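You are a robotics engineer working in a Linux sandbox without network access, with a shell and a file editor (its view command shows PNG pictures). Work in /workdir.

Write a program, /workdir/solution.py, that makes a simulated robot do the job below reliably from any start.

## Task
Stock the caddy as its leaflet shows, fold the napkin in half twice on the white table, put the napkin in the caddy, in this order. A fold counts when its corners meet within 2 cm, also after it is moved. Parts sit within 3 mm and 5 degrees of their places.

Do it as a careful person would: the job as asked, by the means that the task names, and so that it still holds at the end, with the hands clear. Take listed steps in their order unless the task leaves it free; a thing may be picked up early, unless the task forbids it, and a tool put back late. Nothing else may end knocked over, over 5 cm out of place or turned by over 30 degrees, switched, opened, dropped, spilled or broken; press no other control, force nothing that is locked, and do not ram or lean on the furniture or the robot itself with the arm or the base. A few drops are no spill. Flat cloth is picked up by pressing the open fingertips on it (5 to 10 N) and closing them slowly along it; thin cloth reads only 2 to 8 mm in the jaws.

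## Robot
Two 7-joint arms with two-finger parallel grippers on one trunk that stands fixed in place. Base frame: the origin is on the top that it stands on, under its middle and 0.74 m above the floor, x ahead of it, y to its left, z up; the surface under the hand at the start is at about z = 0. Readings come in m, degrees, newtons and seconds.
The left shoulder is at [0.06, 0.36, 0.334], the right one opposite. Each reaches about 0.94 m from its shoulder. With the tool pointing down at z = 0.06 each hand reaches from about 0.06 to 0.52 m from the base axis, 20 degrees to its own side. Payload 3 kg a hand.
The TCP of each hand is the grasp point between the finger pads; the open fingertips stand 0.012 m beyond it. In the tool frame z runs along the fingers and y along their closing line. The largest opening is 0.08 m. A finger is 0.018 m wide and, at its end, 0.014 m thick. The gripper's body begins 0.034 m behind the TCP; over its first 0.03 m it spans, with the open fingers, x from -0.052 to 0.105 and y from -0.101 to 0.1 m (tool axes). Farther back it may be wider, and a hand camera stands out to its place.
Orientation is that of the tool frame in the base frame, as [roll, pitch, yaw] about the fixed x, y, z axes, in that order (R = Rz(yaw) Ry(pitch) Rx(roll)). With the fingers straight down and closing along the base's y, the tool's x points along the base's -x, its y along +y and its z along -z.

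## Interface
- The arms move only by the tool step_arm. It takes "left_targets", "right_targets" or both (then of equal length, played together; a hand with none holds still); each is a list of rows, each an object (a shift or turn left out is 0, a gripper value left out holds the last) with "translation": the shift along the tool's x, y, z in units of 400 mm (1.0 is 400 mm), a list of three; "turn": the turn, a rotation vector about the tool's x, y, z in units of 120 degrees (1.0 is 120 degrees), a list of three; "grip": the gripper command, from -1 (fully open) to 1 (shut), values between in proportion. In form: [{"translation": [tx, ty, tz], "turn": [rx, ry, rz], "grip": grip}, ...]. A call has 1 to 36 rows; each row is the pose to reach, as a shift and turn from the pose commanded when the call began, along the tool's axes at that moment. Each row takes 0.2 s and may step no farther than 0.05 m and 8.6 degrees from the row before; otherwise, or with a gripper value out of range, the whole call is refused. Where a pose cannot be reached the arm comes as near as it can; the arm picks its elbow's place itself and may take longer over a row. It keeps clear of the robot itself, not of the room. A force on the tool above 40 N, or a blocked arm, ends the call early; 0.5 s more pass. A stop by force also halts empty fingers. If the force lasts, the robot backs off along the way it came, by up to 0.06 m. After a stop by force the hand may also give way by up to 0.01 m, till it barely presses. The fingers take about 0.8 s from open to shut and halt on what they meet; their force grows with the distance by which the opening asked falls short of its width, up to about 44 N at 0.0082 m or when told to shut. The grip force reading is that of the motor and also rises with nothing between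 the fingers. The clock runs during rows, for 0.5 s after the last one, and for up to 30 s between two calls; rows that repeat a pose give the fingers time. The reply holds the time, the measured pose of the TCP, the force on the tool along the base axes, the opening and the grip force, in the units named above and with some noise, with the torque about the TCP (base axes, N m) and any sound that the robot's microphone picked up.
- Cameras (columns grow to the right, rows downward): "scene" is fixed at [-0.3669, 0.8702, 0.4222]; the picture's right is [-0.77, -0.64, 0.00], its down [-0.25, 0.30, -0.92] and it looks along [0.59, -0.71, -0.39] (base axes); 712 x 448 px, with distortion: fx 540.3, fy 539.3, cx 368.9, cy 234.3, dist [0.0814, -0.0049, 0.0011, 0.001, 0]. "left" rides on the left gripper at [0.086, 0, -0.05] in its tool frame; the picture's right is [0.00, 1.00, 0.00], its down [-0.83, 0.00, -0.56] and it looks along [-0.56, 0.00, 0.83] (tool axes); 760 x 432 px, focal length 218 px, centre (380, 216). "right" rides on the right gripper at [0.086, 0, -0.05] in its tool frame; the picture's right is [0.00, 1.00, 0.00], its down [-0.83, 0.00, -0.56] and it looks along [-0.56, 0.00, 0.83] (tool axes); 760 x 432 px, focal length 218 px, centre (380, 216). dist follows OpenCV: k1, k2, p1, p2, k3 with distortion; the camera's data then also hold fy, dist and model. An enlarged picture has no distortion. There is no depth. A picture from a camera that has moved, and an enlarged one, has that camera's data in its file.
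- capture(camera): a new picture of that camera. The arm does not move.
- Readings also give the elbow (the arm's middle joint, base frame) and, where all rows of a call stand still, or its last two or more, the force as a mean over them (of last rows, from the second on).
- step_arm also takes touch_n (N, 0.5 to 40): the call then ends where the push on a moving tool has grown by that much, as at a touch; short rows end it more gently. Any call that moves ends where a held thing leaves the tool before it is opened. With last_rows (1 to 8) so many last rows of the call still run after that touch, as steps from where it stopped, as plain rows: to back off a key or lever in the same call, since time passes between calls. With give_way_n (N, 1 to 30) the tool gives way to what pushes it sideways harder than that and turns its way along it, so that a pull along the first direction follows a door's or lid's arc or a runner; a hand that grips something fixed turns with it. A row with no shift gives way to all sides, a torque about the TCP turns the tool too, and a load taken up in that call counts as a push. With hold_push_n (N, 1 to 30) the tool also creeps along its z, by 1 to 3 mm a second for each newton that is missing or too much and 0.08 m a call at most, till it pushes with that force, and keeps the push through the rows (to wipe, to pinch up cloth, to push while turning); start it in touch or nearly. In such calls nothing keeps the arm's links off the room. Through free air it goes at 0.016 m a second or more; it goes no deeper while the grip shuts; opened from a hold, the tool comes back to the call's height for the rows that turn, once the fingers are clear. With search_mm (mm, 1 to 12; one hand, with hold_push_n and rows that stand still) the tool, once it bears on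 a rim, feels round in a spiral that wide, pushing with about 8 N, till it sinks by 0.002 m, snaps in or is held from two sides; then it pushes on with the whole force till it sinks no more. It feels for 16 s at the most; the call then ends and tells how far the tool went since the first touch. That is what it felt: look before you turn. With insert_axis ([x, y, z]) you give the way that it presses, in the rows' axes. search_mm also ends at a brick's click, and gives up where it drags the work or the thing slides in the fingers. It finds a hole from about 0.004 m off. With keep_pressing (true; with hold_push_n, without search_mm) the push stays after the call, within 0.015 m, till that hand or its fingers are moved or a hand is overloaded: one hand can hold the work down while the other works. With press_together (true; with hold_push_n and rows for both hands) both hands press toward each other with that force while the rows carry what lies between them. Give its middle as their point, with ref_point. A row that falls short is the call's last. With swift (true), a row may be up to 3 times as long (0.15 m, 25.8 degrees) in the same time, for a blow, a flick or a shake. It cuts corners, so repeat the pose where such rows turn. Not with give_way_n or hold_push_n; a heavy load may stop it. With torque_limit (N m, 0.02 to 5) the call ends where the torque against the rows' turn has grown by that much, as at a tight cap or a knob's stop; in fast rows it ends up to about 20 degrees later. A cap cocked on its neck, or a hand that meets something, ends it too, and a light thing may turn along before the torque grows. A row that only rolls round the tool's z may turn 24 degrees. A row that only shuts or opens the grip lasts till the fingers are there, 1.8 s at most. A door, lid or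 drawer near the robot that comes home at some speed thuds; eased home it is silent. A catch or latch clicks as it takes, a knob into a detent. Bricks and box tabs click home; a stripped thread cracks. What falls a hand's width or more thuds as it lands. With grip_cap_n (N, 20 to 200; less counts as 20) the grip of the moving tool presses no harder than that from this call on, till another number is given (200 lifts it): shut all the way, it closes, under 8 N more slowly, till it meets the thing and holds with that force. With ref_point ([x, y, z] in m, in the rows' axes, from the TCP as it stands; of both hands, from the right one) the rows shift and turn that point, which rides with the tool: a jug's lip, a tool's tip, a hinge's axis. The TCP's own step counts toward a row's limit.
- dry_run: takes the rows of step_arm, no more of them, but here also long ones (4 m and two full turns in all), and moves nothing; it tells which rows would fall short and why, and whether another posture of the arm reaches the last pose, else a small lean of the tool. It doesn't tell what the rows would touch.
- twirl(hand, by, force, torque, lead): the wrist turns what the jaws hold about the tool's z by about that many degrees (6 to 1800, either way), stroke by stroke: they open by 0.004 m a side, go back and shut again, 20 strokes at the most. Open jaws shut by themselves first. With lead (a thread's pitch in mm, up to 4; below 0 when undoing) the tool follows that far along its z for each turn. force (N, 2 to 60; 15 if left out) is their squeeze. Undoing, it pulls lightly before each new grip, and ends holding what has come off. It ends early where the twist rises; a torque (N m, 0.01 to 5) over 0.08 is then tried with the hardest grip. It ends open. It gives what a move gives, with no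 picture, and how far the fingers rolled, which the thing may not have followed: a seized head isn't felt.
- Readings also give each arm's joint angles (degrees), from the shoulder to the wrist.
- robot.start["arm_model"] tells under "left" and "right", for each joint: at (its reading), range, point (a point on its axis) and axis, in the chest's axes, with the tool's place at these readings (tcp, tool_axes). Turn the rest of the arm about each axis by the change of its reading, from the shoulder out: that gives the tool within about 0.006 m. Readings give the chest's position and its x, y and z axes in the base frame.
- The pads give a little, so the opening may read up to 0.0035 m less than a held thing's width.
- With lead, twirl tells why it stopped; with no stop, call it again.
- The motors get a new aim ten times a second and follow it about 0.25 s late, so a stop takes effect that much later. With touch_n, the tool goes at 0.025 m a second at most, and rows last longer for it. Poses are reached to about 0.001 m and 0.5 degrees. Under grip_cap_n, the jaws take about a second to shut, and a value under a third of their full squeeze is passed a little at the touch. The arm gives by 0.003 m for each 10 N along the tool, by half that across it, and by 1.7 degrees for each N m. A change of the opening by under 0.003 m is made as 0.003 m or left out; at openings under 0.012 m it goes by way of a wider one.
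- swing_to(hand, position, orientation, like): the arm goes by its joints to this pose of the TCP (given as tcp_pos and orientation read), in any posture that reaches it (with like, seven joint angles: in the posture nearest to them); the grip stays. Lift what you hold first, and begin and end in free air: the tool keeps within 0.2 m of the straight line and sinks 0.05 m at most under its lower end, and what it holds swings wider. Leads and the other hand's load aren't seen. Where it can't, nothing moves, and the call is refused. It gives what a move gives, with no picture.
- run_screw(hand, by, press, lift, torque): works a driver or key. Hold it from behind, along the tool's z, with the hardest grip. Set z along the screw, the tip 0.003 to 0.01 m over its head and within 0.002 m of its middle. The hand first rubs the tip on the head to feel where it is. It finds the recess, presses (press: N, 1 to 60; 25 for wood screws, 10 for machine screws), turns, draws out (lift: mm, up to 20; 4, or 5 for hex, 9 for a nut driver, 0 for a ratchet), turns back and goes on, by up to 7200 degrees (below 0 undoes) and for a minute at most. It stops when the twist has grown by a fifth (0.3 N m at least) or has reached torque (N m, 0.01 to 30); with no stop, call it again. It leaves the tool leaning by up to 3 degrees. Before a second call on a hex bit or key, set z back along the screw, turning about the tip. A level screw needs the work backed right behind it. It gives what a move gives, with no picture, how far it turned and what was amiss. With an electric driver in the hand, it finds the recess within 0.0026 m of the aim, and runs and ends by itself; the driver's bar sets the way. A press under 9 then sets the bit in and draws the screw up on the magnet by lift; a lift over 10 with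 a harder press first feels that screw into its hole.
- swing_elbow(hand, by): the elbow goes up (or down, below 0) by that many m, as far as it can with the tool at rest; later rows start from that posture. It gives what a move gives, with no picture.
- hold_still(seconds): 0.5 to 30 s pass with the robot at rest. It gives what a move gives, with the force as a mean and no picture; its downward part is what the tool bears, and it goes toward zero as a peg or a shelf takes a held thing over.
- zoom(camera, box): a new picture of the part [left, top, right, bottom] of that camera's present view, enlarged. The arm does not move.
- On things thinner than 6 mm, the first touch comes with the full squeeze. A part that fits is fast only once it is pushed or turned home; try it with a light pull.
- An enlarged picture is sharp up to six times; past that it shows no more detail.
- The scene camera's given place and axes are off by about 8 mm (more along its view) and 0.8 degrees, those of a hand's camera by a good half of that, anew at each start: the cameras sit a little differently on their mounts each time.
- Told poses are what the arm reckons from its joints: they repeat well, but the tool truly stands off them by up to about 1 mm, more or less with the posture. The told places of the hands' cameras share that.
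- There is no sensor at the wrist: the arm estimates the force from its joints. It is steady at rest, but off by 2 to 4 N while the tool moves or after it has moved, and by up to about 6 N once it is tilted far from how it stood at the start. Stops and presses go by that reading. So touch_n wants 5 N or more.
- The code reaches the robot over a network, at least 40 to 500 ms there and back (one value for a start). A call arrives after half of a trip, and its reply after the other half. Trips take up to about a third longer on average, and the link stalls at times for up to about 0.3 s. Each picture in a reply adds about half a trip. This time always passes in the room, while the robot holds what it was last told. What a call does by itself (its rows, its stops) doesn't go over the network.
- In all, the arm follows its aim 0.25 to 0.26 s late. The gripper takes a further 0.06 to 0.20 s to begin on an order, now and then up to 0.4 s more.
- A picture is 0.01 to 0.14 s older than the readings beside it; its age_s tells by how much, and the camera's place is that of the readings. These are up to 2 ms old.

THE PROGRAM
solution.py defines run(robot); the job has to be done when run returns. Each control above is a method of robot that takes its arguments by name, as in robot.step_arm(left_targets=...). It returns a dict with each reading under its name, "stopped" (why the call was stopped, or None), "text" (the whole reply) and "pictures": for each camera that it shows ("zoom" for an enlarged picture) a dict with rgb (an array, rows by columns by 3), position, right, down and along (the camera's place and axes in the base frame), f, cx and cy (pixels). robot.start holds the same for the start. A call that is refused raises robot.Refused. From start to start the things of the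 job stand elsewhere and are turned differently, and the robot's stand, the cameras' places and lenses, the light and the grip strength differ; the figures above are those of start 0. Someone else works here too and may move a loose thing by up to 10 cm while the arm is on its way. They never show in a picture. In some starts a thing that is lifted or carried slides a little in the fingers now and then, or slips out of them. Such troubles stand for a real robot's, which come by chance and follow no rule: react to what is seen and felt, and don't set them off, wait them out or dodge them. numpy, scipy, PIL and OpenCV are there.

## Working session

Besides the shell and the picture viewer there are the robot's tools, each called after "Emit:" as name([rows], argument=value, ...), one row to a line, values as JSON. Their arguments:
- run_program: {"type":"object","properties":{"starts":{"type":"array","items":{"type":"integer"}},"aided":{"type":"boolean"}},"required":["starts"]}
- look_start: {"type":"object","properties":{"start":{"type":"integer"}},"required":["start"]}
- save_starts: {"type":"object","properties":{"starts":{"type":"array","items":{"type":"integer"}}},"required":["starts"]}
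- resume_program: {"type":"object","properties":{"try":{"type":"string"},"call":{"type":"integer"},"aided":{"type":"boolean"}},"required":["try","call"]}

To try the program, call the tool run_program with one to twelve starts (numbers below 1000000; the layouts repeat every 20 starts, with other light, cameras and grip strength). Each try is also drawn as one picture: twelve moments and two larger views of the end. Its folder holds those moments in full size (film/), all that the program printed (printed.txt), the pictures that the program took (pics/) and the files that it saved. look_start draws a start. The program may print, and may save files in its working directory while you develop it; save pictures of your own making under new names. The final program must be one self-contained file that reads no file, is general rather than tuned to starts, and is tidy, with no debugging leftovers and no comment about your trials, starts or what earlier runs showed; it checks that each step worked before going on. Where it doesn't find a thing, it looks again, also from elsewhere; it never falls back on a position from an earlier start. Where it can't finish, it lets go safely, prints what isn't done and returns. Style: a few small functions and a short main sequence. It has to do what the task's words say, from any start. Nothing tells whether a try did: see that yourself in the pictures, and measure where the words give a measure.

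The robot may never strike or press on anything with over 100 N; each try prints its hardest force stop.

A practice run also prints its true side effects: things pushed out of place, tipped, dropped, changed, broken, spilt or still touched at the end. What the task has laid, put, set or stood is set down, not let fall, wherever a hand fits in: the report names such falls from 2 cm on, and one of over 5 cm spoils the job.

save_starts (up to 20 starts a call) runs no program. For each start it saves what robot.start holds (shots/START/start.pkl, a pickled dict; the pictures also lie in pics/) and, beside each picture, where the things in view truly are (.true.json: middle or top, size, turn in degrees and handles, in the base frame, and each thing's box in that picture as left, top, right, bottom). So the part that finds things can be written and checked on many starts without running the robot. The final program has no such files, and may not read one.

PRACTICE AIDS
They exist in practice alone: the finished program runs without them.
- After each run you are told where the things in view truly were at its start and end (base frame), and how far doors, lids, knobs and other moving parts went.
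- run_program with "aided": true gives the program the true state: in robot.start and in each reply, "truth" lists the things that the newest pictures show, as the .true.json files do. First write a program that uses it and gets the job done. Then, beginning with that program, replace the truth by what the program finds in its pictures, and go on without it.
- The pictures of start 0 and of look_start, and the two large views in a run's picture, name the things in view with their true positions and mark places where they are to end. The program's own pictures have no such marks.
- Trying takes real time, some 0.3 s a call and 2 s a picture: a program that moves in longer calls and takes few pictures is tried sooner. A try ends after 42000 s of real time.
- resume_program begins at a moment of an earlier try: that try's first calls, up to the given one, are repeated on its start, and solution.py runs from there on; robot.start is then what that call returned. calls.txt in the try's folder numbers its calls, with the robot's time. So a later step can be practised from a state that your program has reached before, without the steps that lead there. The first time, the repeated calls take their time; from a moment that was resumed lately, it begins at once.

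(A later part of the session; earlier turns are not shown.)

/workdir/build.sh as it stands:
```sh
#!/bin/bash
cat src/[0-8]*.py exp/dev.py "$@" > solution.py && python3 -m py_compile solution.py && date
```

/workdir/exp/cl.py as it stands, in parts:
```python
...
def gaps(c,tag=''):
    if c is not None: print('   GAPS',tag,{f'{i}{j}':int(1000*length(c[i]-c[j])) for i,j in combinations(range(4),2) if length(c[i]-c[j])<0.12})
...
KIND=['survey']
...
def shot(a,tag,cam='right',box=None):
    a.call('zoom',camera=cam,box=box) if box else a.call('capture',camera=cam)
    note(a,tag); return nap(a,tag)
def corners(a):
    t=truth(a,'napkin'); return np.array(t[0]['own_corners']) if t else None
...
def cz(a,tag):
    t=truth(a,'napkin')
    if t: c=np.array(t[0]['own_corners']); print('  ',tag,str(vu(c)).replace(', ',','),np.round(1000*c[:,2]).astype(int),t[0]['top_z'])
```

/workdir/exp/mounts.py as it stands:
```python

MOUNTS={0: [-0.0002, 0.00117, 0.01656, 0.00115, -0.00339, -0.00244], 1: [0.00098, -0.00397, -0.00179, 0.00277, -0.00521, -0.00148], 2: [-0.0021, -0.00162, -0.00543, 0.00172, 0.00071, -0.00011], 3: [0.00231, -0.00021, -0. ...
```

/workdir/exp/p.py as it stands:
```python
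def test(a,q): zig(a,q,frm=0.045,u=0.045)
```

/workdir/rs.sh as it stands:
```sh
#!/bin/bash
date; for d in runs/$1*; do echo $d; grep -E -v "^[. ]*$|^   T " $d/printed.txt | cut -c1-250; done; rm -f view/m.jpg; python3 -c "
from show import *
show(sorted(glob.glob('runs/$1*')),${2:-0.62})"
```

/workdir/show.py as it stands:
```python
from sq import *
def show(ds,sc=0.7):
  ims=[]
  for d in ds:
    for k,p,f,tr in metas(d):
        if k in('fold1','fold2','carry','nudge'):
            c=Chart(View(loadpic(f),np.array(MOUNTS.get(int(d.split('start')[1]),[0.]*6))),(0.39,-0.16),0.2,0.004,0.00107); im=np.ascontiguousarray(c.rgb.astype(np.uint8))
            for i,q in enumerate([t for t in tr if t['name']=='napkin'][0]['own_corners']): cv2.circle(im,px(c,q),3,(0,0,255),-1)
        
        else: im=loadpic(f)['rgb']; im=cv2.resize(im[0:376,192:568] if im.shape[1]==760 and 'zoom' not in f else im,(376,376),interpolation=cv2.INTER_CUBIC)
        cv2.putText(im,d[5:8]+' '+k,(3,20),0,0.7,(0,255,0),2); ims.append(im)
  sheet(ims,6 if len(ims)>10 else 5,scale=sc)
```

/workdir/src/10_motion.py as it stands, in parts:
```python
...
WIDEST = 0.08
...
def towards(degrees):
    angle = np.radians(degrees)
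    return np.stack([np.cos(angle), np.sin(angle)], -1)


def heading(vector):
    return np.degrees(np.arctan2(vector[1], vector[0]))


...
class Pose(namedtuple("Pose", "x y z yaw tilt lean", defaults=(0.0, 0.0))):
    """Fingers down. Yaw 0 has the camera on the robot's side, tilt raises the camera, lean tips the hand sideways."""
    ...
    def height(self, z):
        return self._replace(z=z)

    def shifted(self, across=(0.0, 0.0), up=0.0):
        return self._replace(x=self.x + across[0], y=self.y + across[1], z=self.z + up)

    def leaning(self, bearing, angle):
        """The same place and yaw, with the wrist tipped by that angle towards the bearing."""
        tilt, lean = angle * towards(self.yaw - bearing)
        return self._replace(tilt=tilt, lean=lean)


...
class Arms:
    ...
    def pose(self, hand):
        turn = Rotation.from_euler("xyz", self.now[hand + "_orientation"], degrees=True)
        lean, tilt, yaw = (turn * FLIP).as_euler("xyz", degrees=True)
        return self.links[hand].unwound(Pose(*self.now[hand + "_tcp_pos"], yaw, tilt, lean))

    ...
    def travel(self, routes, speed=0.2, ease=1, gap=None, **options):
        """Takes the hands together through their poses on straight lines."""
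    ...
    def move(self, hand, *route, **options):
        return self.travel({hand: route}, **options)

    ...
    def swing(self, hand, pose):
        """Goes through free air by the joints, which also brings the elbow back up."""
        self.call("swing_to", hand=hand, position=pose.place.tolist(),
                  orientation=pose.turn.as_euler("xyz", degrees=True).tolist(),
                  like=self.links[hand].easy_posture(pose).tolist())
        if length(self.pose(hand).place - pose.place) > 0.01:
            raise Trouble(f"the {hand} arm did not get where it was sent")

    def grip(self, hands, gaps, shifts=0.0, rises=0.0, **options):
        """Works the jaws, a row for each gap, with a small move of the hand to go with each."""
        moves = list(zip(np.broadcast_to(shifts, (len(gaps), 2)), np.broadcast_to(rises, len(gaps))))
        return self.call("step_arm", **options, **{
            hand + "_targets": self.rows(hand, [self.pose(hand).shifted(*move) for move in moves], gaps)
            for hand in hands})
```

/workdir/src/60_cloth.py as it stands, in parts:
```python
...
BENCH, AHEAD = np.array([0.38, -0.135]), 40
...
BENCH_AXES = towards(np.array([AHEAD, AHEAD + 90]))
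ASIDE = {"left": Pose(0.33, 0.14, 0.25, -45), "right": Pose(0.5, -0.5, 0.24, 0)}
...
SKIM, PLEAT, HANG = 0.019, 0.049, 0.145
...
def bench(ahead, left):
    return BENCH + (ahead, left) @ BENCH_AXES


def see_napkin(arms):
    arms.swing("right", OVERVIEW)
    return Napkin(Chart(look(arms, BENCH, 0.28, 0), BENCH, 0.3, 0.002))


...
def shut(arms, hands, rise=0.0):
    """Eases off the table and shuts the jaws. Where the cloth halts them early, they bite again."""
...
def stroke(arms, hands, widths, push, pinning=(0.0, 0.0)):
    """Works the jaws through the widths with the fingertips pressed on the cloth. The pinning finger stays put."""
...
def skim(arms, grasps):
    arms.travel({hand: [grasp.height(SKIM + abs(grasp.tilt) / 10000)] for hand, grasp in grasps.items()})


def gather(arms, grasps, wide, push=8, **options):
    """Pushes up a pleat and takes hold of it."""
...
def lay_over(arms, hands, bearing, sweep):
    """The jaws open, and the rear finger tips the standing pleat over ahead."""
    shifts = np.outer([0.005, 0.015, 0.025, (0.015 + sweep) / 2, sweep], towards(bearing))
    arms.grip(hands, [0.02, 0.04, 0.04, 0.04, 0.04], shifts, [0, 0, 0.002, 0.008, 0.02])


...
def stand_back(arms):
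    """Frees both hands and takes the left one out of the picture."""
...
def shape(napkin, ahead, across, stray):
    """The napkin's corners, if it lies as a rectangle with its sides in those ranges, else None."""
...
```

Emit:
resume_program(try="060_start1", call=79, aided=true)

```text
start 1: the program ran to its end; ended at 208 s after 21 calls; force stops 0; side effects: none; picture: runs/065_start1/film.png
truly, at the start (base frame, m): white salt shaker middle [0.402, -0.447, 0.04], turned 90.0 degrees; black pepper shaker middle [0.402, -0.52, 0.04], turned 90.0 degrees; hot sauce bottle middle [0.402, -0.593, 0.064], turned -90.0 degrees; honey pot middle [0.328, -0.56, 0.031], turned 90.0 degrees; honey pot lid middle [0.328, -0.48, 0.021], turned 90.0 degrees; steel shaker cap middle [0.254, -0.447, 0.014], turned 90.0 degrees; steel shaker cap middle [0.254, -0.52, 0.014], turned 90.0 degrees; black sauce cap middle [0.254, -0.593, 0.015], turned 90.0 degrees; napkin middle [0.411, -0.239, 0.024], its own corners [[0.364, -0.354, 0.004], [0.411, -0.261, 0.001], [0.502, -0.132, 0.001], [0.342, -0.228, 0.006]], 22% lying open; white table top [0.365, -0.085, 0.0], turned -90.0 degrees; caddy top [0.328, -0.52, 0.006], turned -90.0 degrees; wooden table caddy middle [0.357, -0.52, 0.011], turned -90.0 degrees; leaflet middle [0.632, 0.268, 0.133], turned -95.0 degrees
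truly, at the end (base frame, m): white salt shaker middle [0.402, -0.447, 0.04], turned 90.0 degrees; black pepper shaker middle [0.402, -0.52, 0.04], turned 90.0 degrees; hot sauce bottle middle [0.402, -0.593, 0.064], turned -90.0 degrees; honey pot middle [0.328, -0.56, 0.031], turned 90.0 degrees; honey pot lid middle [0.328, -0.48, 0.021], turned 90.0 degrees; steel shaker cap middle [0.254, -0.447, 0.014], turned 90.0 degrees; steel shaker cap middle [0.254, -0.52, 0.014], turned 90.0 degrees; black sauce cap middle [0.254, -0.593, 0.015], turned 90.0 degrees; napkin middle [0.368, -0.092, 0.006], its own corners [[0.397, 0.023, 0.001], [0.373, 0.011, 0.01], [0.371, 0.006, 0.002], [0.36, 0.012, 0.001]], 28% lying open; white table top [0.365, -0.085, 0.0], turned -90.0 degrees; caddy top [0.328, -0.52, 0.006], turned -90.0 degrees; blue shorts middle [0.334, 0.352, 0.04], its own corners (two of the hem, then the upper outer ends) [[0.391, 0.168, 0.034], [0.407, 0.186, 0.042], [0.487, 0.3, 0.033], [0.487, 0.289, 0.042]], the middle of its top edge [0.495, 0.48, 0.048], 33% lying open; folded beige shorts middle [0.346, 0.325, 0.024], turned -89.0 degrees; folded grey shorts middle [0.338, 0.322, 0.008], turned -91.0 degrees; leaflet middle [0.632, 0.268, 0.133], turned -95.0 degrees; wooden table caddy middle [0.357, -0.52, 0.011], turned -90.0 degrees
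```

```bash
cd /workdir && ./rs.sh 065 0.8
```

```text
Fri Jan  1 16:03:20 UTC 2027
runs/065_start1
   shape [164, 335, 164, 338] [1, 2, 9, 1] 7 dg -9
   start [[75,-188],[76,141],[70,150],[74,-180]] [2 3 1 1] 0.017
[[-87, -193], [77, -188], [80, 147], [-84, 145]]
   pinch ('left', [36, 107], 41, 0, 0.0039, 24) 186
   edge [[76,-185],[57,124],[65,121],[74,-177]] [ 2 19  1  1] 0.022
   hang [[83,186],[65,188],[74,183],[82,186]] [ 20 337 316  19] 0.338
   half [[115,110],[66,-123],[75,-128],[79,125]] [  1 106  85   1] 0.108
   du,ve 0.006876043812518773 0.07178595899017397
   over [[115,110],[74,104],[82,98],[79,125]] [ 1 62 41  1] 0.064
   down [[115,110],[73,87],[83,83],[79,125]] [ 1 35 12  1] 0.037
   open [[115,110],[88,116],[84,114],[79,125]] [ 1 10  2  1] 0.033
   GAPS 2 {'01': 28, '02': 31, '03': 38, '12': 9, '13': 15, '23': 12}
   end [[115,110],[88,116],[84,114],[79,125]] [ 1 10  2  1] 0.033
   shape [176, 171, 176, 174] [4, 3, 14, 3] 14 dg 0
real 149.38657593727112 16:03:05
```

View /workdir/view/m.jpg

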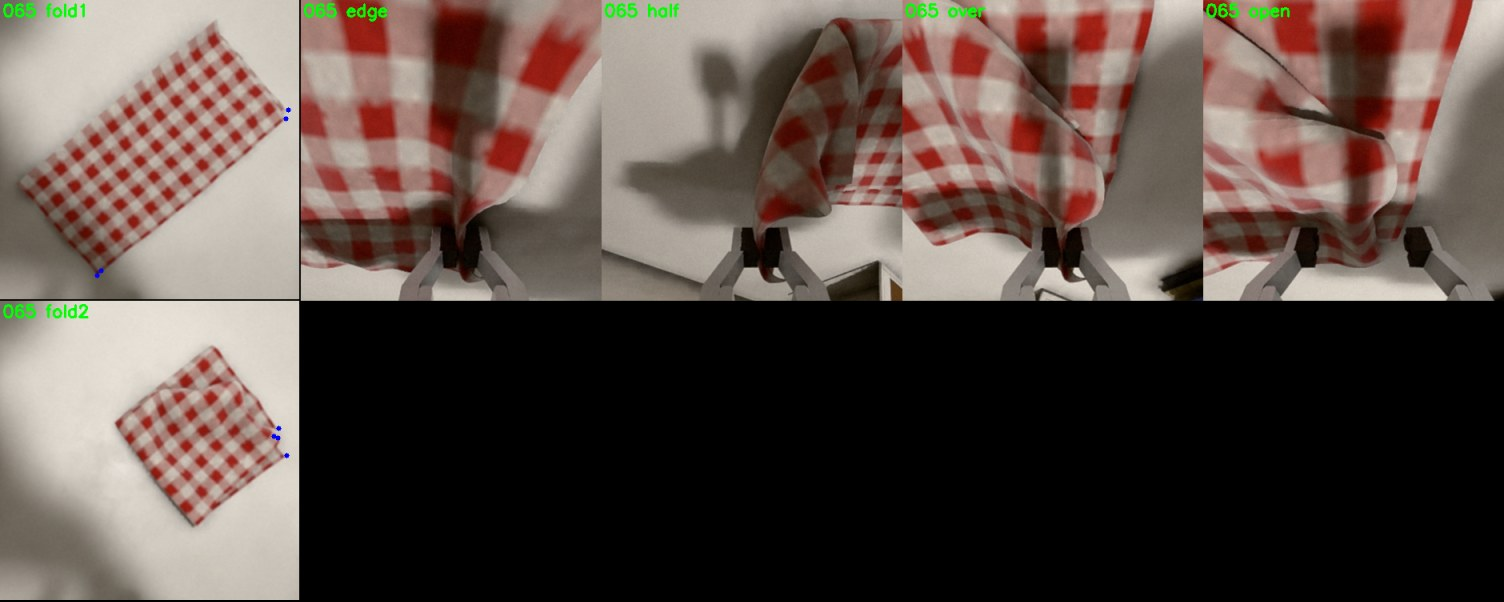

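```bash
cd /workdir && cat > exp/w.py <<'EOF'
def conv(a,hand,u,v0,v1,depth=0.046,lean=2,push=14,top=0.10,z=0.027,short=0.0,skimz=0.021,us=0.008):
    s=np.sign(v1-v0); way=s*BENCH_AXES[1]; b=heading(way)
    w=depth+0.012; p=Pose(*bench(u,v0+s*(depth-w/2)),0.045,40).leaning(b+180,lean)
    a.swing(hand,p.height(0.1)); a.move(hand,p,gap=w)
    gather(a,{hand:p},w,push,pinning=way); cz(a,'edge')
    p=a.pose(hand); run=abs(v1-v0)-2*depth-short
    arc=[p.shifted(run/2*(1-c)*way).height(z+top*s_) for c,s_ in towards(np.arange(30,181,30))]
    a.move(hand,*arc,speed=0.12); shot(a,'down',hand); cz(a,'down')
    a.grip([hand],[0.02,0.04,0.06]); cz(a,'open')
    p=Pose(*bench(us,v1-s*0.125),0.065,-50 if hand=='left' else 130*s+(0 if s>0 else 80))
    a.move(hand,a.pose(hand).height(0.07),p,gap=WIDEST); shot(a,'over',hand); cz(a,'over')
    a.move(hand,p.height(skimz),p.height(skimz).shifted(0.07*way),speed=0.08); shot(a,'mid',hand); cz(a,'mid')
    a.move(hand,p.height(skimz).shifted(0.135*way),speed=0.08); shot(a,'swept',hand); cz(a,'swept')
    a.move(hand,a.pose(hand).height(0.13))
def main(a):
    global CAP
    CAP=1000; a.mount=np.array(MOUNTS[1]); test(a)
    stand_back(a); KIND[0]='fold2'; n=see_napkin(a); gaps(corners(a),'2'); cz(a,'end'); shape(n,(0.13,0.2),(0.13,0.2),0.03)
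EOF
echo "def test(a): a.swing('right',ASIDE['right']); conv(a,'left',0.015,0.146,-0.186)" > exp/p.py; ./build.sh exp/mounts.py exp/cl.py exp/w.py exp/p.py
```

```text
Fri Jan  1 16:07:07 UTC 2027
```

Emit:
resume_program(try="060_start1", call=79, aided=true)

```text
start 1: the program ran to its end; ended at 214 s after 21 calls; force stops 0; side effects: none; picture: runs/066_start1/film.png
truly, at the start (base frame, m): white salt shaker middle [0.402, -0.447, 0.04], turned 90.0 degrees; black pepper shaker middle [0.402, -0.52, 0.04], turned 90.0 degrees; hot sauce bottle middle [0.402, -0.593, 0.064], turned -90.0 degrees; honey pot middle [0.328, -0.56, 0.031], turned 90.0 degrees; honey pot lid middle [0.328, -0.48, 0.021], turned 90.0 degrees; steel shaker cap middle [0.254, -0.447, 0.014], turned 90.0 degrees; steel shaker cap middle [0.254, -0.52, 0.014], turned 90.0 degrees; black sauce cap middle [0.254, -0.593, 0.015], turned 90.0 degrees; napkin middle [0.411, -0.239, 0.024], its own corners [[0.364, -0.354, 0.004], [0.411, -0.261, 0.001], [0.502, -0.132, 0.001], [0.342, -0.228, 0.006]], 22% lying open; white table top [0.365, -0.085, 0.0], turned -90.0 degrees; caddy top [0.328, -0.52, 0.006], turned -90.0 degrees; wooden table caddy middle [0.357, -0.52, 0.011], turned -90.0 degrees; leaflet middle [0.632, 0.268, 0.133], turned -95.0 degrees
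truly, at the end (base frame, m): white salt shaker middle [0.402, -0.447, 0.04], turned 90.0 degrees; black pepper shaker middle [0.402, -0.52, 0.04], turned 90.0 degrees; hot sauce bottle middle [0.402, -0.593, 0.064], turned -90.0 degrees; honey pot middle [0.328, -0.56, 0.031], turned 90.0 degrees; honey pot lid middle [0.328, -0.48, 0.021], turned 90.0 degrees; steel shaker cap middle [0.254, -0.447, 0.014], turned 90.0 degrees; steel shaker cap middle [0.254, -0.52, 0.014], turned 90.0 degrees; black sauce cap middle [0.254, -0.593, 0.015], turned 90.0 degrees; napkin middle [0.497, -0.259, 0.007], its own corners [[0.588, -0.311, 0.001], [0.572, -0.349, 0.001], [0.574, -0.323, 0.015], [0.576, -0.311, 0.001]], 25% lying open; white table top [0.365, -0.085, 0.0], turned -90.0 degrees; caddy top [0.328, -0.52, 0.006], turned -90.0 degrees; blue shorts middle [0.334, 0.352, 0.04], its own corners (two of the hem, then the upper outer ends) [[0.391, 0.168, 0.034], [0.407, 0.186, 0.042], [0.487, 0.3, 0.033], [0.487, 0.289, 0.042]], the middle of its top edge [0.495, 0.48, 0.048], 33% lying open; folded beige shorts middle [0.346, 0.325, 0.024], turned -89.0 degrees; folded grey shorts middle [0.338, 0.322, 0.008], turned -91.0 degrees; leaflet middle [0.632, 0.268, 0.133], turned -95.0 degrees; wooden table caddy middle [0.357, -0.52, 0.011], turned -90.0 degrees
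```

```bash
cd /workdir && ./rs.sh 066 0.8
```

```text
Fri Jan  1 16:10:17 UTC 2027
runs/066_start1
   reshut [('left', 0.006, 2.4)]
   pinch ('left', [15, 106], 40, 0, 0.0039, 24) 192
   edge [[86,-178],[56,136],[52,135],[74,-176]] [ 1 14  5  1] 0.022
   down [[86,-178],[57,-106],[42,-108],[74,-176]] [ 1 32 21  1] 0.045
   open [[86,-178],[61,-125],[59,-111],[74,-176]] [ 1 49 48  1] 0.049
   over [[86,-178],[71,-178],[67,-128],[74,-176]] [ 1 10 42  1] 0.042
   mid [[76,-205],[53,-237],[61,-210],[64,-202]] [ 1  1 14  1] 0.034
   swept [[45,-268],[10,-287],[28,-269],[37,-261]] [ 1  1 14  1] 0.039
   GAPS 2 {'01': 41, '02': 23, '03': 12, '12': 29, '13': 38, '23': 18}
   end [[46,-269],[10,-287],[28,-269],[37,-261]] [ 1  1 15  1] 0.035
   shape [172, 182, 169, 141] [3, 15, 13, 14] 12 dg 9
real 164.9866623878479 16:10:02
```

View /workdir/view/m.jpg

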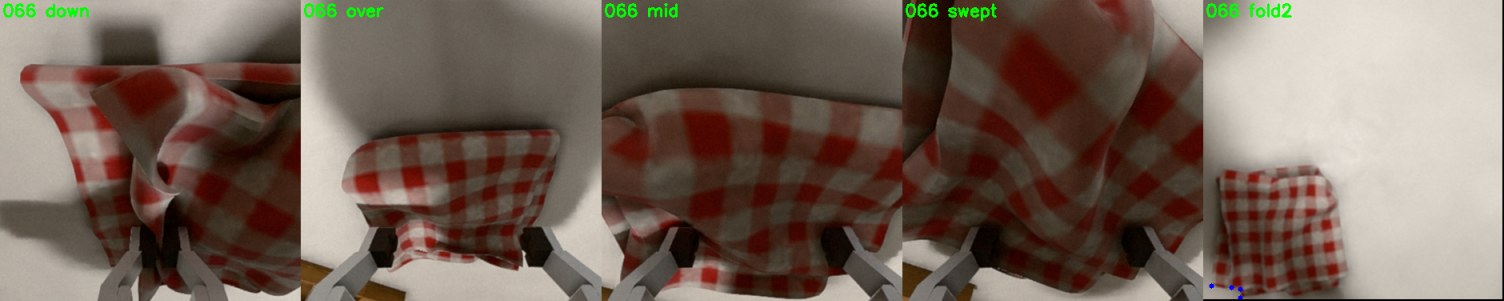

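```bash
cd /workdir && sed -n '80,100p' runs/066_start1/calls.txt | tr '\n' ';'; cat > exp/p.py <<'EOF'
def test(a):
    way=-BENCH_AXES[1]; p=Pose(*bench(0.018,-0.108),0.07,-50); cz(a,'open')
    a.move('left',a.pose('left').height(0.07),p,gap=0.06); shot(a,'over','left'); cz(a,'over')
    a.move('left',p.height(0.031),p.height(0.029).shifted(0.045*way),speed=0.08); shot(a,'mid','left'); cz(a,'mid')
    a.move('left',p.height(0.027).shifted(0.085*way),speed=0.08); shot(a,'swept','left'); cz(a,'swept')
    a.move('left',a.pose('left').height(0.13))
EOF
./build.sh exp/mounts.py exp/cl.py exp/w.py exp/p.py; python3 -c "
import pickle
for i,(n,kw,now) in enumerate(pickle.load(open('runs/066_start1/log.pkl','rb'))): print(i+80,n[:5],now['left_finger_gap'],now['left_tcp_pos'][2],end='; ')"
```

```text
80 173.1 s swing_to;81 176.4 s swing_to;82 177.6 s step_arm;83 178.4 s step_arm;84 182.7 s step_arm;85 189.4 s step_arm;86 190.5 s step_arm;87 192.0 s step_arm;88 196.2 s step_arm;89 196.3 s capture;90 198.3 s step_arm;91 201.9 s step_arm;92 202.1 s capture;93 204.4 s step_arm;94 204.6 s capture;95 206.3 s step_arm;96 206.4 s capture;97 207.7 s step_arm;98 211.5 s swing_to;99 214.2 s swing_to;100 214.3 s zoom;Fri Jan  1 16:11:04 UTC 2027
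80 swing 0.0801 0.2502; 81 swing 0.0801 0.1001; 82 step_ 0.0579 0.0446; 83 step_ 0.0579 0.019; 84 step_ 0.0138 0.0132; 85 step_ 0.006 0.014; 86 step_ 0.0099 0.014; 87 step_ 0.0039 0.0141; 88 step_ 0.0039 0.0268; 89 captu 0.0039 0.0268; 90 step_ 0.0597 0.0266; 91 step_ 0.0798 0.0653; 92 captu 0.0798 0.0653; 93 step_ 0.0798 0.0208; 94 captu 0.0798 0.0208; 95 step_ 0.0798 0.0204; 96 captu 0.0798 0.0204; 97 step_ 0.0798 0.1303; 98 swing 0.0798 0.2503; 99 swing 0.0798 0.2502; 100 zoom 0.0798 0.2502; 
```

Emit:
resume_program(try="066_start1", call=90, aided=true)

```text
start 1: the program ran to its end; ended at 214 s after 10 calls; force stops 0; side effects: none; picture: runs/067_start1/film.png
truly, at the start (base frame, m): white salt shaker middle [0.402, -0.447, 0.04], turned 90.0 degrees; black pepper shaker middle [0.402, -0.52, 0.04], turned 90.0 degrees; hot sauce bottle middle [0.402, -0.593, 0.064], turned -90.0 degrees; honey pot middle [0.328, -0.56, 0.031], turned 90.0 degrees; honey pot lid middle [0.328, -0.48, 0.021], turned 90.0 degrees; steel shaker cap middle [0.254, -0.447, 0.014], turned 90.0 degrees; steel shaker cap middle [0.254, -0.52, 0.014], turned 90.0 degrees; black sauce cap middle [0.254, -0.593, 0.015], turned 90.0 degrees; napkin middle [0.411, -0.239, 0.024], its own corners [[0.364, -0.354, 0.004], [0.411, -0.261, 0.001], [0.502, -0.132, 0.001], [0.342, -0.228, 0.006]], 22% lying open; white table top [0.365, -0.085, 0.0], turned -90.0 degrees; caddy top [0.328, -0.52, 0.006], turned -90.0 degrees; wooden table caddy middle [0.357, -0.52, 0.011], turned -90.0 degrees; leaflet middle [0.632, 0.268, 0.133], turned -95.0 degrees
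truly, at the end (base frame, m): white salt shaker middle [0.402, -0.447, 0.04], turned 90.0 degrees; black pepper shaker middle [0.402, -0.52, 0.04], turned 90.0 degrees; hot sauce bottle middle [0.402, -0.593, 0.064], turned -90.0 degrees; honey pot middle [0.328, -0.56, 0.031], turned 90.0 degrees; honey pot lid middle [0.328, -0.48, 0.021], turned 90.0 degrees; steel shaker cap middle [0.254, -0.447, 0.014], turned 90.0 degrees; steel shaker cap middle [0.254, -0.52, 0.014], turned 90.0 degrees; black sauce cap middle [0.254, -0.593, 0.015], turned 90.0 degrees; napkin middle [0.449, -0.212, 0.008], its own corners [[0.56, -0.216, 0.001], [0.554, -0.239, 0.001], [0.541, -0.22, 0.021], [0.55, -0.222, 0.001]], 26% lying open; white table top [0.365, -0.085, 0.0], turned -90.0 degrees; caddy top [0.328, -0.52, 0.006], turned -90.0 degrees; blue shorts middle [0.334, 0.352, 0.04], its own corners (two of the hem, then the upper outer ends) [[0.391, 0.168, 0.034], [0.407, 0.186, 0.042], [0.487, 0.3, 0.033], [0.487, 0.289, 0.042]], the middle of its top edge [0.495, 0.48, 0.048], 33% lying open; folded beige shorts middle [0.346, 0.325, 0.024], turned -89.0 degrees; folded grey shorts middle [0.338, 0.322, 0.008], turned -91.0 degrees; leaflet middle [0.632, 0.268, 0.133], turned -95.0 degrees; wooden table caddy middle [0.357, -0.52, 0.011], turned -90.0 degrees
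```

```bash
cd /workdir && ./rs.sh 067 0.8
```

```text
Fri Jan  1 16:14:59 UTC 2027
runs/067_start1
   open [[86,-178],[61,-125],[59,-111],[74,-176]] [ 1 49 48  1] 0.049
   over [[86,-178],[73,-145],[63,-123],[74,-176]] [ 1 40 49  1] 0.049
   mid [[86,-178],[68,-190],[67,-174],[74,-176]] [ 1  1 19  1] 0.04
   swept [[86,-178],[66,-192],[69,-169],[74,-176]] [ 1  1 21  1] 0.04
   GAPS 2 {'01': 23, '02': 27, '03': 11, '12': 30, '13': 17, '23': 22}
   end [[86,-178],[66,-192],[69,-169],[74,-176]] [ 1  1 21  1] 0.04
   shape [170, 176, 167, 166] [5, 10, 20, 10] 17 dg -17
real 33.219250440597534 16:14:44
```

View /workdir/view/m.jpg

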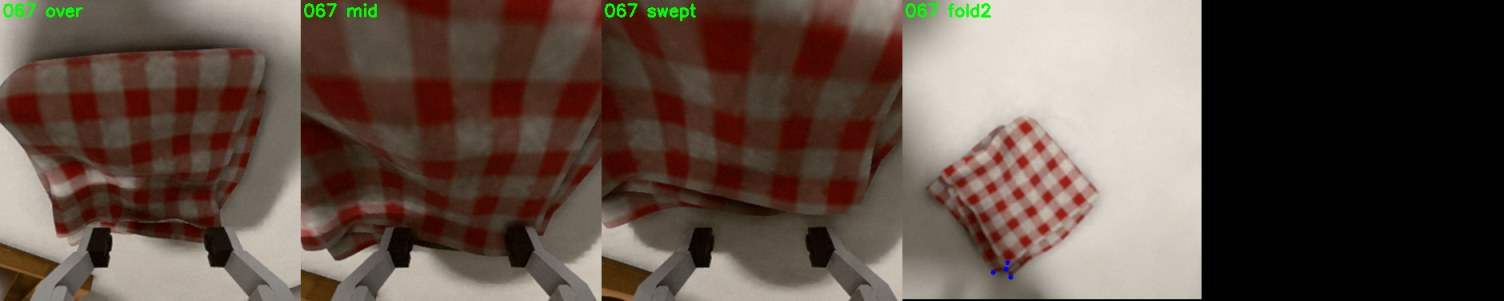

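```bash
cd /workdir; ls runs/067_start1/pics runs/067_start1/film | tr '\n' ' '; python3 - <<'EOF'
import cv2,glob,numpy as np
f=sorted(glob.glob('runs/067_start1/pics/*zoom.png'))[-1]
im=cv2.imread(f); print(im.shape)
g=sorted(glob.glob('runs/067_start1/pics/*left.png'))
a=cv2.imread(g[-1])[0:330,160:600]
r=im[...,2].astype(int)-im[...,1]; m=(r>50)&(im[...,0]>0.6*im[...,1]); ys,xs=np.nonzero(m); cx,cy=int(np.median(xs)),int(np.median(ys))
c=im[max(cy-130,0):cy+130,max(cx-150,0):cx+150]
c=cv2.resize(c,None,fx=500/c.shape[0],fy=500/c.shape[0],interpolation=cv2.INTER_CUBIC); a=cv2.resize(a,None,fx=500/330,fy=500/330,interpolation=cv2.INTER_CUBIC)
cv2.imwrite('view/m.jpg',np.hstack([c[:500],a[:500]]))
EOF
```

```text
runs/067_start1/film: 00_170s.png 01_170s.png 02_183s.png 03_183s.png 04_183s.png 05_196s.png 06_196s.png 07_207s.png 08_207s.png 09_207s.png 10_214s.png 11_214s.png  runs/067_start1/pics: 120_left.json 120_left.png 122_left.json 122_left.png 124_left.json 124_left.png 129_zoom.json 129_zoom.png (432, 760, 3)
```

View /workdir/view/m.jpg

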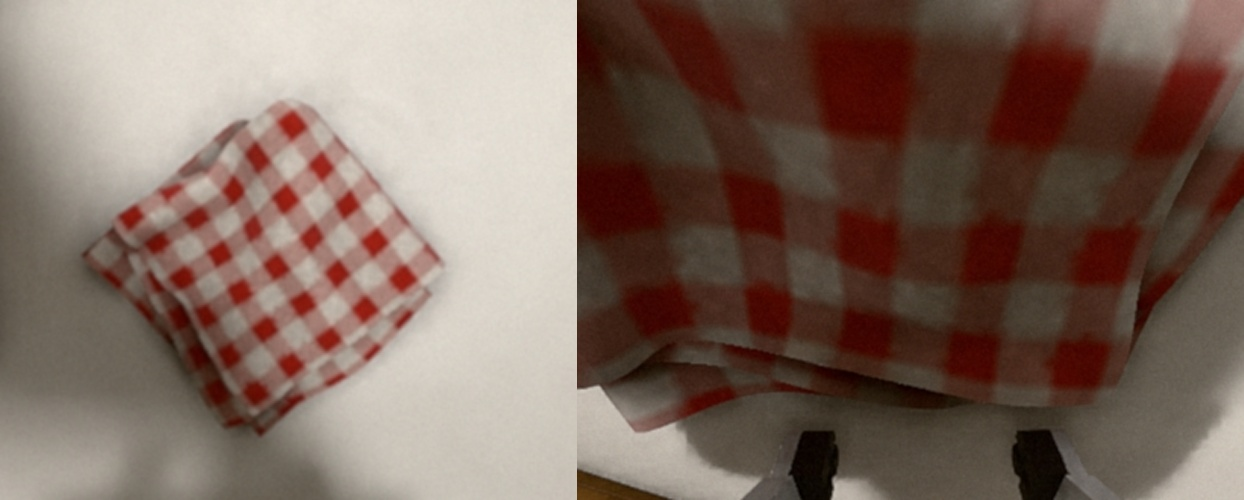

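```bash
cd /workdir && cat > exp/w5.py <<'EOF'
def two(a,v=-0.021,depth=0.046,lean=55,ur=-0.046):
    U,V=BENCH_AXES
    a.swing('right',ASIDE['right'])
    crease=Pose(*bench(-0.074,v),0.045,AHEAD)
    a.swing("left", crease.height(0.13)); a.move("left", crease, gap=PLEAT); skim(a, {"left": crease})
    stroke(a, ["left"], (PLEAT, 0.024), 8); cz(a,'crease')
    w=depth+0.012; p=Pose(*bench(0.079-depth+w/2,v),0.05,-50).leaning(AHEAD,1.5)
    a.move('left',crease.height(0.06),p,gap=w)
    gather(a,{'left':p},w,14,pinning=-U); cz(a,'edge'); shot(a,'edge','left')
    L=lambda u,v,z,l=lean: Pose(*bench(u,v),z,-50).leaning(AHEAD,l)
    R=lambda u,v,z: Pose(*bench(u,v),z,AHEAD)
    a.move('left',L(0.04,v,0.04,20),L(0.05,v,0.08),speed=0.1); cz(a,'leaned'); shot(a,'leaned','left')
    a.move('right',R(ur-0.01,v-0.2,0.12),gap=0.04); a.move('right',R(ur-0.016,v-0.06,0.07),R(ur-0.016,v,0.06)); shot(a,'over','right')
    a.move('right',R(ur,v,0.018),speed=0.08); shut(a,['right']); cz(a,'both')
    a.travel({'left':[L(0.052,v,0.11),L(0.062,0.005,HANG+0.07)],'right':[R(ur,v,0.07),R(-0.052,0.005,HANG+0.05)]},speed=0.14,ease=3); shot(a,'hang','left'); cz(a,'hang')
    h=HANG; st=[(h+0.09,h+0.03),(h+0.08,h+0.01),(h-0.03,h-0.03),(0.05,0.04)]
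    a.travel({'left':[L(0.062,-0.115+b,0.035+z) for b,z in st],'right':[R(-0.052,-0.115+b,0.02+z) for b,z in st]},speed=0.11,ease=3); cz(a,'landed')
    a.travel({'left':[L(0.055,-0.085,0.075)],'right':[R(-0.052,-0.115,0.02)]},speed=0.1)
    lay_over(a,['right'],AHEAD-90,0.05); a.move('right',R(-0.06,-0.22,0.12)); cz(a,'Rgone')
    a.move('left',L(0.055,-0.1,0.045,20),L(0.05,-0.12,0.026,0),speed=0.1); shot(a,'down','left'); cz(a,'down')
    a.grip(['left'],[0.02,0.04,0.055],np.outer([0.009,0.019,0.026],U)); a.move('left',a.pose('left').height(0.13))
def main(a):
    global CAP
    CAP=1000; a.mount=np.array(MOUNTS[1]); test(a)
    stand_back(a); KIND[0]='fold2'; n=see_napkin(a); gaps(corners(a),'2'); cz(a,'end'); shape(n,(0.13,0.2),(0.13,0.2),0.03)
EOF
echo "def test(a): two(a)" > exp/p.py; ./build.sh exp/mounts.py exp/cl.py exp/w5.py exp/p.py
```

```text
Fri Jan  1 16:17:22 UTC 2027
```

Emit:
resume_program(try="066_start1", call=79, aided=true)

```text
start 1: the program ran to its end; ended at 218 s after 21 calls; force stops 0; side effects: tc napkin is still touched; picture: runs/068_start1/film.png
truly, at the start (base frame, m): white salt shaker middle [0.402, -0.447, 0.04], turned 90.0 degrees; black pepper shaker middle [0.402, -0.52, 0.04], turned 90.0 degrees; hot sauce bottle middle [0.402, -0.593, 0.064], turned -90.0 degrees; honey pot middle [0.328, -0.56, 0.031], turned 90.0 degrees; honey pot lid middle [0.328, -0.48, 0.021], turned 90.0 degrees; steel shaker cap middle [0.254, -0.447, 0.014], turned 90.0 degrees; steel shaker cap middle [0.254, -0.52, 0.014], turned 90.0 degrees; black sauce cap middle [0.254, -0.593, 0.015], turned 90.0 degrees; napkin middle [0.411, -0.239, 0.024], its own corners [[0.364, -0.354, 0.004], [0.411, -0.261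, 0.001], [0.502, -0.132, 0.001], [0.342, -0.228, 0.006]], 22% lying open; white table top [0.365, -0.085, 0.0], turned -90.0 degrees; caddy top [0.328, -0.52, 0.006], turned -90.0 degrees; wooden table caddy middle [0.357, -0.52, 0.011], turned -90.0 degrees; leaflet middle [0.632, 0.268, 0.133], turned -95.0 degrees
truly, at the end (base frame, m): white salt shaker middle [0.402, -0.447, 0.04], turned 90.0 degrees; black pepper shaker middle [0.402, -0.52, 0.04], turned 90.0 degrees; hot sauce bottle middle [0.402, -0.593, 0.064], turned -90.0 degrees; honey pot middle [0.328, -0.56, 0.031], turned 90.0 degrees; honey pot lid middle [0.328, -0.48, 0.021], turned 90.0 degrees; steel shaker cap middle [0.254, -0.447, 0.014], turned 90.0 degrees; steel shaker cap middle [0.254, -0.52, 0.014], turned 90.0 degrees; black sauce cap middle [0.254, -0.593, 0.015], turned 90.0 degrees; napkin middle [0.411, -0.132, 0.024], its own corners [[0.539, -0.171, 0.001], [0.458, -0.021, 0.004], [0.456, -0.016, 0.001], [0.538, -0.176, 0.001]], 37% lying open; white table top [0.365, -0.085, 0.0], turned -90.0 degrees; caddy top [0.328, -0.52, 0.006], turned -90.0 degrees; wooden table caddy middle [0.357, -0.52, 0.011], turned -90.0 degrees; leaflet middle [0.632, 0.268, 0.133], turned -95.0 degrees
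```

```bash
cd /workdir && ./rs.sh 068 0.8
```

```text
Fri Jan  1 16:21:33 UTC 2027
runs/068_start1
   crease [[64,-185],[65,138],[59,146],[65,-179]] [1 3 1 1] 0.015
   reshut [('left', 0.0066, 7.5)]
   pinch ('left', [39, -21], -50, 0, 0.0027, 24) 200
   edge [[78,-164],[93,103],[91,109],[76,-167]] [1 3 1 1] 0.032
   leaned [[99,-130],[134,38],[135,42],[95,-133]] [1 5 1 1] 0.092
   reshut [('right', 0.0, 0.1)]
   pinch ('right', [-47, -21], 40, 0, 0.0, 18) 218
TROUBLE the napkin is not between the fingers
EXC Trouble('the napkin is not between the fingers') [('run', 1115), ('main', 1191), ('test', 1193), ('two', 1181), ('shut', 767), ('check_hold', 753)]
real 203.9319360256195 16:20:55
```

View /workdir/view/m.jpg

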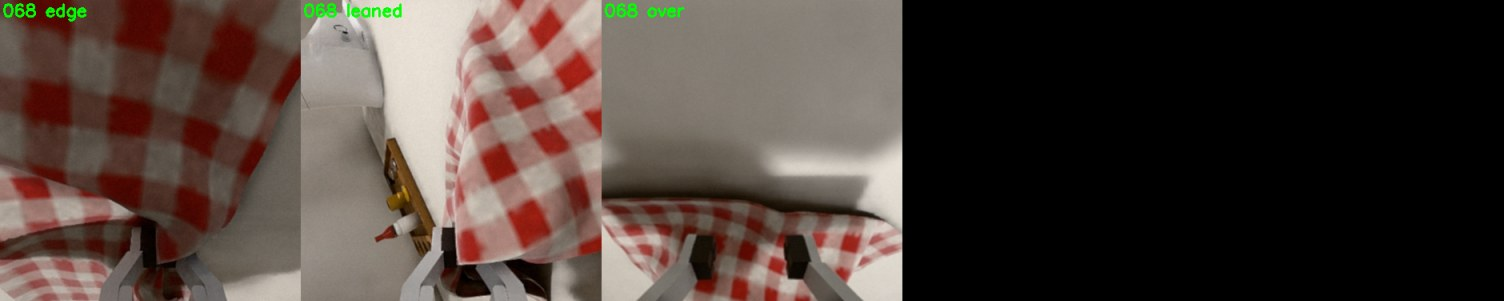

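```bash
cd /workdir && cat > exp/w.py <<'EOF'
def conv(a,hand,frm,s,depth=0.046,lean=2,push=14,top=0.10,z=0.027,short=0.0,over=0.0,turn=0,pat=False):
    v0,v1=(0.146,-0.184)[::-s]; way=s*BENCH_AXES[1]; b=heading(way); u=0.076-frm
    w=depth+0.012; p=Pose(*bench(u,v0+s*(depth-w/2)),0.045,40).leaning(b+180,lean)
    a.swing(hand,p.height(0.1)); a.move(hand,p,gap=w)
    gather(a,{hand:p},w,push,pinning=way); cz(a,'edge')
    p=a.pose(hand); run=abs(v1-v0)-2*depth+0.008-short
    arc=[p.shifted((run+over)/2*(1-c)*way).height(z+top*s_)._replace(yaw=p.yaw+turn*(1-c)/2) for c,s_ in towards(np.arange(30,166,22.5))]
    end=p.shifted(run*way).height(z)._replace(yaw=p.yaw+turn)
    a.move(hand,*arc,end,speed=0.12); shot(a,'down',hand); cz(a,'down')
    a.grip([hand],[0.02,0.04,0.06],np.outer([0.008,0.018,0.028],way)); cz(a,'open')
    p=Pose(*(end.spot+(0.018-u)*BENCH_AXES[0]-0.03*way),0.07,-50 if hand=='left' else 130)
    a.move(hand,a.pose(hand).height(0.07),p,gap=0.06); shot(a,'over',hand); cz(a,'over')
    a.move(hand,p.height(0.031),p.height(0.027).shifted(0.085*way),speed=0.08); cz(a,'swept')
    if pat:
        q=p.shifted(0.045*way); a.move(hand,a.pose(hand).height(0.05),q.height(0.05),q.height(0.026)); a.grip([hand],[0.06]*6,hold_push_n=6); cz(a,'pat')
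        a.move(hand,q.height(0.06)); cz(a,'patted')
    a.move(hand,a.pose(hand).height(0.09)); shot(a,'swept',hand)
    a.move(hand,a.pose(hand).height(0.13))
def main(a):
    global CAP
    CAP=1000; a.mount=np.array(MOUNTS[1]); a.swing('right',ASIDE['right']); test(a)
    stand_back(a); KIND[0]='fold2'; n=see_napkin(a); gaps(corners(a),'2'); cz(a,'end'); shape(n,(0.13,0.2),(0.13,0.2),0.03)
EOF
echo "def test(a): conv(a,'left',0.085,-1,pat=True)" > exp/p.py; ./build.sh exp/mounts.py exp/cl.py exp/w.py exp/p.py
```

```text
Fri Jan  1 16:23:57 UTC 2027
```

Emit:
resume_program(try="066_start1", call=79, aided=true)

```text
start 1: the program ran to its end; ended at 180 s after 5 calls; force stops 1, the hardest at 41 N; side effects: tc napkin is still touched; picture: runs/069_start1/film.png
truly, at the start (base frame, m): white salt shaker middle [0.402, -0.447, 0.04], turned 90.0 degrees; black pepper shaker middle [0.402, -0.52, 0.04], turned 90.0 degrees; hot sauce bottle middle [0.402, -0.593, 0.064], turned -90.0 degrees; honey pot middle [0.328, -0.56, 0.031], turned 90.0 degrees; honey pot lid middle [0.328, -0.48, 0.021], turned 90.0 degrees; steel shaker cap middle [0.254, -0.447, 0.014], turned 90.0 degrees; steel shaker cap middle [0.254, -0.52, 0.014], turned 90.0 degrees; black sauce cap middle [0.254, -0.593, 0.015], turned 90.0 degrees; napkin middle [0.411, -0.239, 0.024], its own corners [[0.364, -0.354, 0.004], [0.411, -0.261, 0.001], [0.502, -0.132, 0.001], [0.342, -0.228, 0.006]], 22% lying open; white table top [0.365, -0.085, 0.0], turned -90.0 degrees; caddy top [0.328, -0.52, 0.006], turned -90.0 degrees; wooden table caddy middle [0.357, -0.52, 0.011], turned -90.0 degrees; leaflet middle [0.632, 0.268, 0.133], turned -95.0 degrees
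truly, at the end (base frame, m): white salt shaker middle [0.402, -0.447, 0.04], turned 90.0 degrees; black pepper shaker middle [0.402, -0.52, 0.04], turned 90.0 degrees; hot sauce bottle middle [0.402, -0.593, 0.064], turned -90.0 degrees; honey pot middle [0.328, -0.56, 0.031], turned 90.0 degrees; honey pot lid middle [0.328, -0.48, 0.021], turned 90.0 degrees; steel shaker cap middle [0.254, -0.447, 0.014], turned 90.0 degrees; steel shaker cap middle [0.254, -0.52, 0.014], turned 90.0 degrees; black sauce cap middle [0.254, -0.593, 0.015], turned 90.0 degrees; napkin middle [0.387, -0.15, 0.002], its own corners [[0.555, -0.227, 0.002], [0.345, 0.023, 0.002], [0.335, 0.025, 0.001], [0.549, -0.222, 0.001]], 51% lying open; white table top [0.365, -0.085, 0.0], turned -90.0 degrees; caddy top [0.328, -0.52, 0.006], turned -90.0 degrees; wooden table caddy middle [0.357, -0.52, 0.011], turned -90.0 degrees; folded beige shorts middle [0.346, 0.325, 0.024], turned -89.0 degrees; folded grey shorts middle [0.338, 0.322, 0.008], turned -91.0 degrees; blue shorts middle [0.334, 0.352, 0.04], its own corners (two of the hem, then the upper outer ends) [[0.391, 0.168, 0.034], [0.407, 0.186, 0.042], [0.487, 0.3, 0.033], [0.487, 0.289, 0.042]], the middle of its top edge [0.495, 0.48, 0.048], 33% lying open
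```

```bash
cd /workdir && echo "def test(a): conv(a,'left',0.035,-1,over=0.02,turn=12,pat=True)" > exp/p.py; ./build.sh exp/mounts.py exp/cl.py exp/w.py exp/p.py
```

```text
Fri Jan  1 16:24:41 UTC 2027
```

Emit:
resume_program(try="066_start1", call=79, aided=true)

```text
start 1: the program ran to its end; ended at 216 s after 23 calls; force stops 0; side effects: none; picture: runs/070_start1/film.png
truly, at the start (base frame, m): white salt shaker middle [0.402, -0.447, 0.04], turned 90.0 degrees; black pepper shaker middle [0.402, -0.52, 0.04], turned 90.0 degrees; hot sauce bottle middle [0.402, -0.593, 0.064], turned -90.0 degrees; honey pot middle [0.328, -0.56, 0.031], turned 90.0 degrees; honey pot lid middle [0.328, -0.48, 0.021], turned 90.0 degrees; steel shaker cap middle [0.254, -0.447, 0.014], turned 90.0 degrees; steel shaker cap middle [0.254, -0.52, 0.014], turned 90.0 degrees; black sauce cap middle [0.254, -0.593, 0.015], turned 90.0 degrees; napkin middle [0.411, -0.239, 0.024], its own corners [[0.364, -0.354, 0.004], [0.411, -0.261, 0.001], [0.502, -0.132, 0.001], [0.342, -0.228, 0.006]], 22% lying open; white table top [0.365, -0.085, 0.0], turned -90.0 degrees; caddy top [0.328, -0.52, 0.006], turned -90.0 degrees; wooden table caddy middle [0.357, -0.52, 0.011], turned -90.0 degrees; leaflet middle [0.632, 0.268, 0.133], turned -95.0 degrees
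truly, at the end (base frame, m): white salt shaker middle [0.402, -0.447, 0.04], turned 90.0 degrees; black pepper shaker middle [0.402, -0.52, 0.04], turned 90.0 degrees; hot sauce bottle middle [0.402, -0.593, 0.064], turned -90.0 degrees; honey pot middle [0.328, -0.56, 0.031], turned 90.0 degrees; honey pot lid middle [0.328, -0.48, 0.021], turned 90.0 degrees; steel shaker cap middle [0.254, -0.447, 0.014], turned 90.0 degrees; steel shaker cap middle [0.254, -0.52, 0.014], turned 90.0 degrees; black sauce cap middle [0.254, -0.593, 0.015], turned 90.0 degrees; napkin middle [0.463, -0.222, 0.005], its own corners [[0.565, -0.216, 0.001], [0.585, -0.241, 0.013], [0.566, -0.232, 0.02], [0.552, -0.221, 0.001]], 27% lying open; white table top [0.365, -0.085, 0.0], turned -90.0 degrees; caddy top [0.328, -0.52, 0.006], turned -90.0 degrees; blue shorts middle [0.334, 0.352, 0.04], its own corners (two of the hem, then the upper outer ends) [[0.391, 0.168, 0.034], [0.407, 0.186, 0.042], [0.487, 0.3, 0.033], [0.487, 0.289, 0.042]], the middle of its top edge [0.495, 0.48, 0.048], 33% lying open; folded beige shorts middle [0.346, 0.325, 0.024], turned -89.0 degrees; folded grey shorts middle [0.338, 0.322, 0.008], turned -91.0 degrees; leaflet middle [0.632, 0.268, 0.133], turned -95.0 degrees; wooden table caddy middle [0.357, -0.52, 0.011], turned -90.0 degrees
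```

```bash
cd /workdir && ./rs.sh '0[67][90]_start1' 0.8 2>&1 | grep -v "^runs/060" | tail -32; python3 -c "
from show import *
show(['runs/069_start1','runs/070_start1'],0.8)"
```

```text
   end [[59,172],[75,131],[70,144],[48,90]] [ 6  3  1 31] 0.031
   shape [170, 200, 172, 134] [3, 7, 17, 1] 19 dg -41
real 168.6181297302246 13:55:11
runs/069_start1
TROUBLE a pinch ended early: stopped in row 9 (left hand): the force on the tool passed its limit at 41 N (the readings are from after the stop); the commanded pose is now the measured one
EXC Trouble('a pinch ended early: stopped in row 9 (left hand): the force on the tool passed its limit at 41 N (the readings are from after the stop); the commanded pose is now the measured one') [('run', 1115), ('main', 1188), ('test', 1190), ('conv
real 15.512722492218018 16:24:22
runs/070_start1
   reshut [('left', 0.0075, 4.8)]
   pinch ('left', [41, 106], 40, 0, 0.0039, 23) 192
   edge [[86,-181],[69,115],[70,107],[75,-175]] [ 1 14  2  1] 0.027
   down [[88,-181],[67,-125],[68,-133],[75,-177]] [ 1 26 14  1] 0.043
   open [[88,-182],[87,-195],[80,-177],[75,-177]] [ 1 21 20  1] 0.041
   over [[88,-182],[86,-196],[80,-177],[75,-177]] [ 1 21 20  1] 0.041
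   swept [[90,-181],[88,-214],[81,-199],[76,-176]] [ 1 13 15  1] 0.032
   pat [[90,-181],[89,-213],[81,-195],[76,-176]] [ 1 14 19  1] 0.032
   patted [[90,-181],[89,-213],[80,-194],[76,-176]] [ 1 13 20  1] 0.03
   GAPS 2 {'01': 34, '02': 24, '03': 13, '12': 22, '13': 40, '23': 26}
   end [[90,-181],[89,-213],[80,-194],[76,-176]] [ 1 13 20  1] 0.03
   shape [167, 185, 170, 164] [13, 4, 3, 1] 20 dg 7
real 140.6492257118225 16:27:11
Traceback (most recent call last):
  File "<string>", line 3, in <module>
    show(sorted(glob.glob('runs/0[67][90]_start1*')),0.8)
    ~~~~^^^^^^^^^^^^^^^^^^^^^^^^^^^^^^^^^^^^^^^^^^^^^^^^^
  File "/workdir/show.py", line 5, in show
    for k,p,f,tr in metas(d):
                    ~~~~~^^^
  File "/workdir/off.py", line 14, in metas
    return [(kind,part,fs[n],tr) for n,kind,part,tr in pickle.load(open(d+'/meta.pkl','rb'))]
                       ~~^^^
KeyError: 8Traceback (most recent call last):
  File "<string>", line 3, in <module>
    show(['runs/069_start1','runs/070_start1'],0.8)
    ~~~~^^^^^^^^^^^^^^^^^^^^^^^^^^^^^^^^^^^^^^^^^^^
  File "/workdir/show.py", line 5, in show
    for k,p,f,tr in metas(d):
                    ~~~~~^^^
  File "/workdir/off.py", line 14, in metas
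    return [(kind,part,fs[n],tr) for n,kind,part,tr in pickle.load(open(d+'/meta.pkl','rb'))]
                                                                   ~~~~^^^^^^^^^^^^^^^^^^^^
FileNotFoundError: [Errno 2] No such file or directory: 'runs/069_start1/meta.pkl'
```

View /workdir/view/m.jpg

```text
The path /workdir/view/m.jpg does not exist. Please provide a valid path.
```

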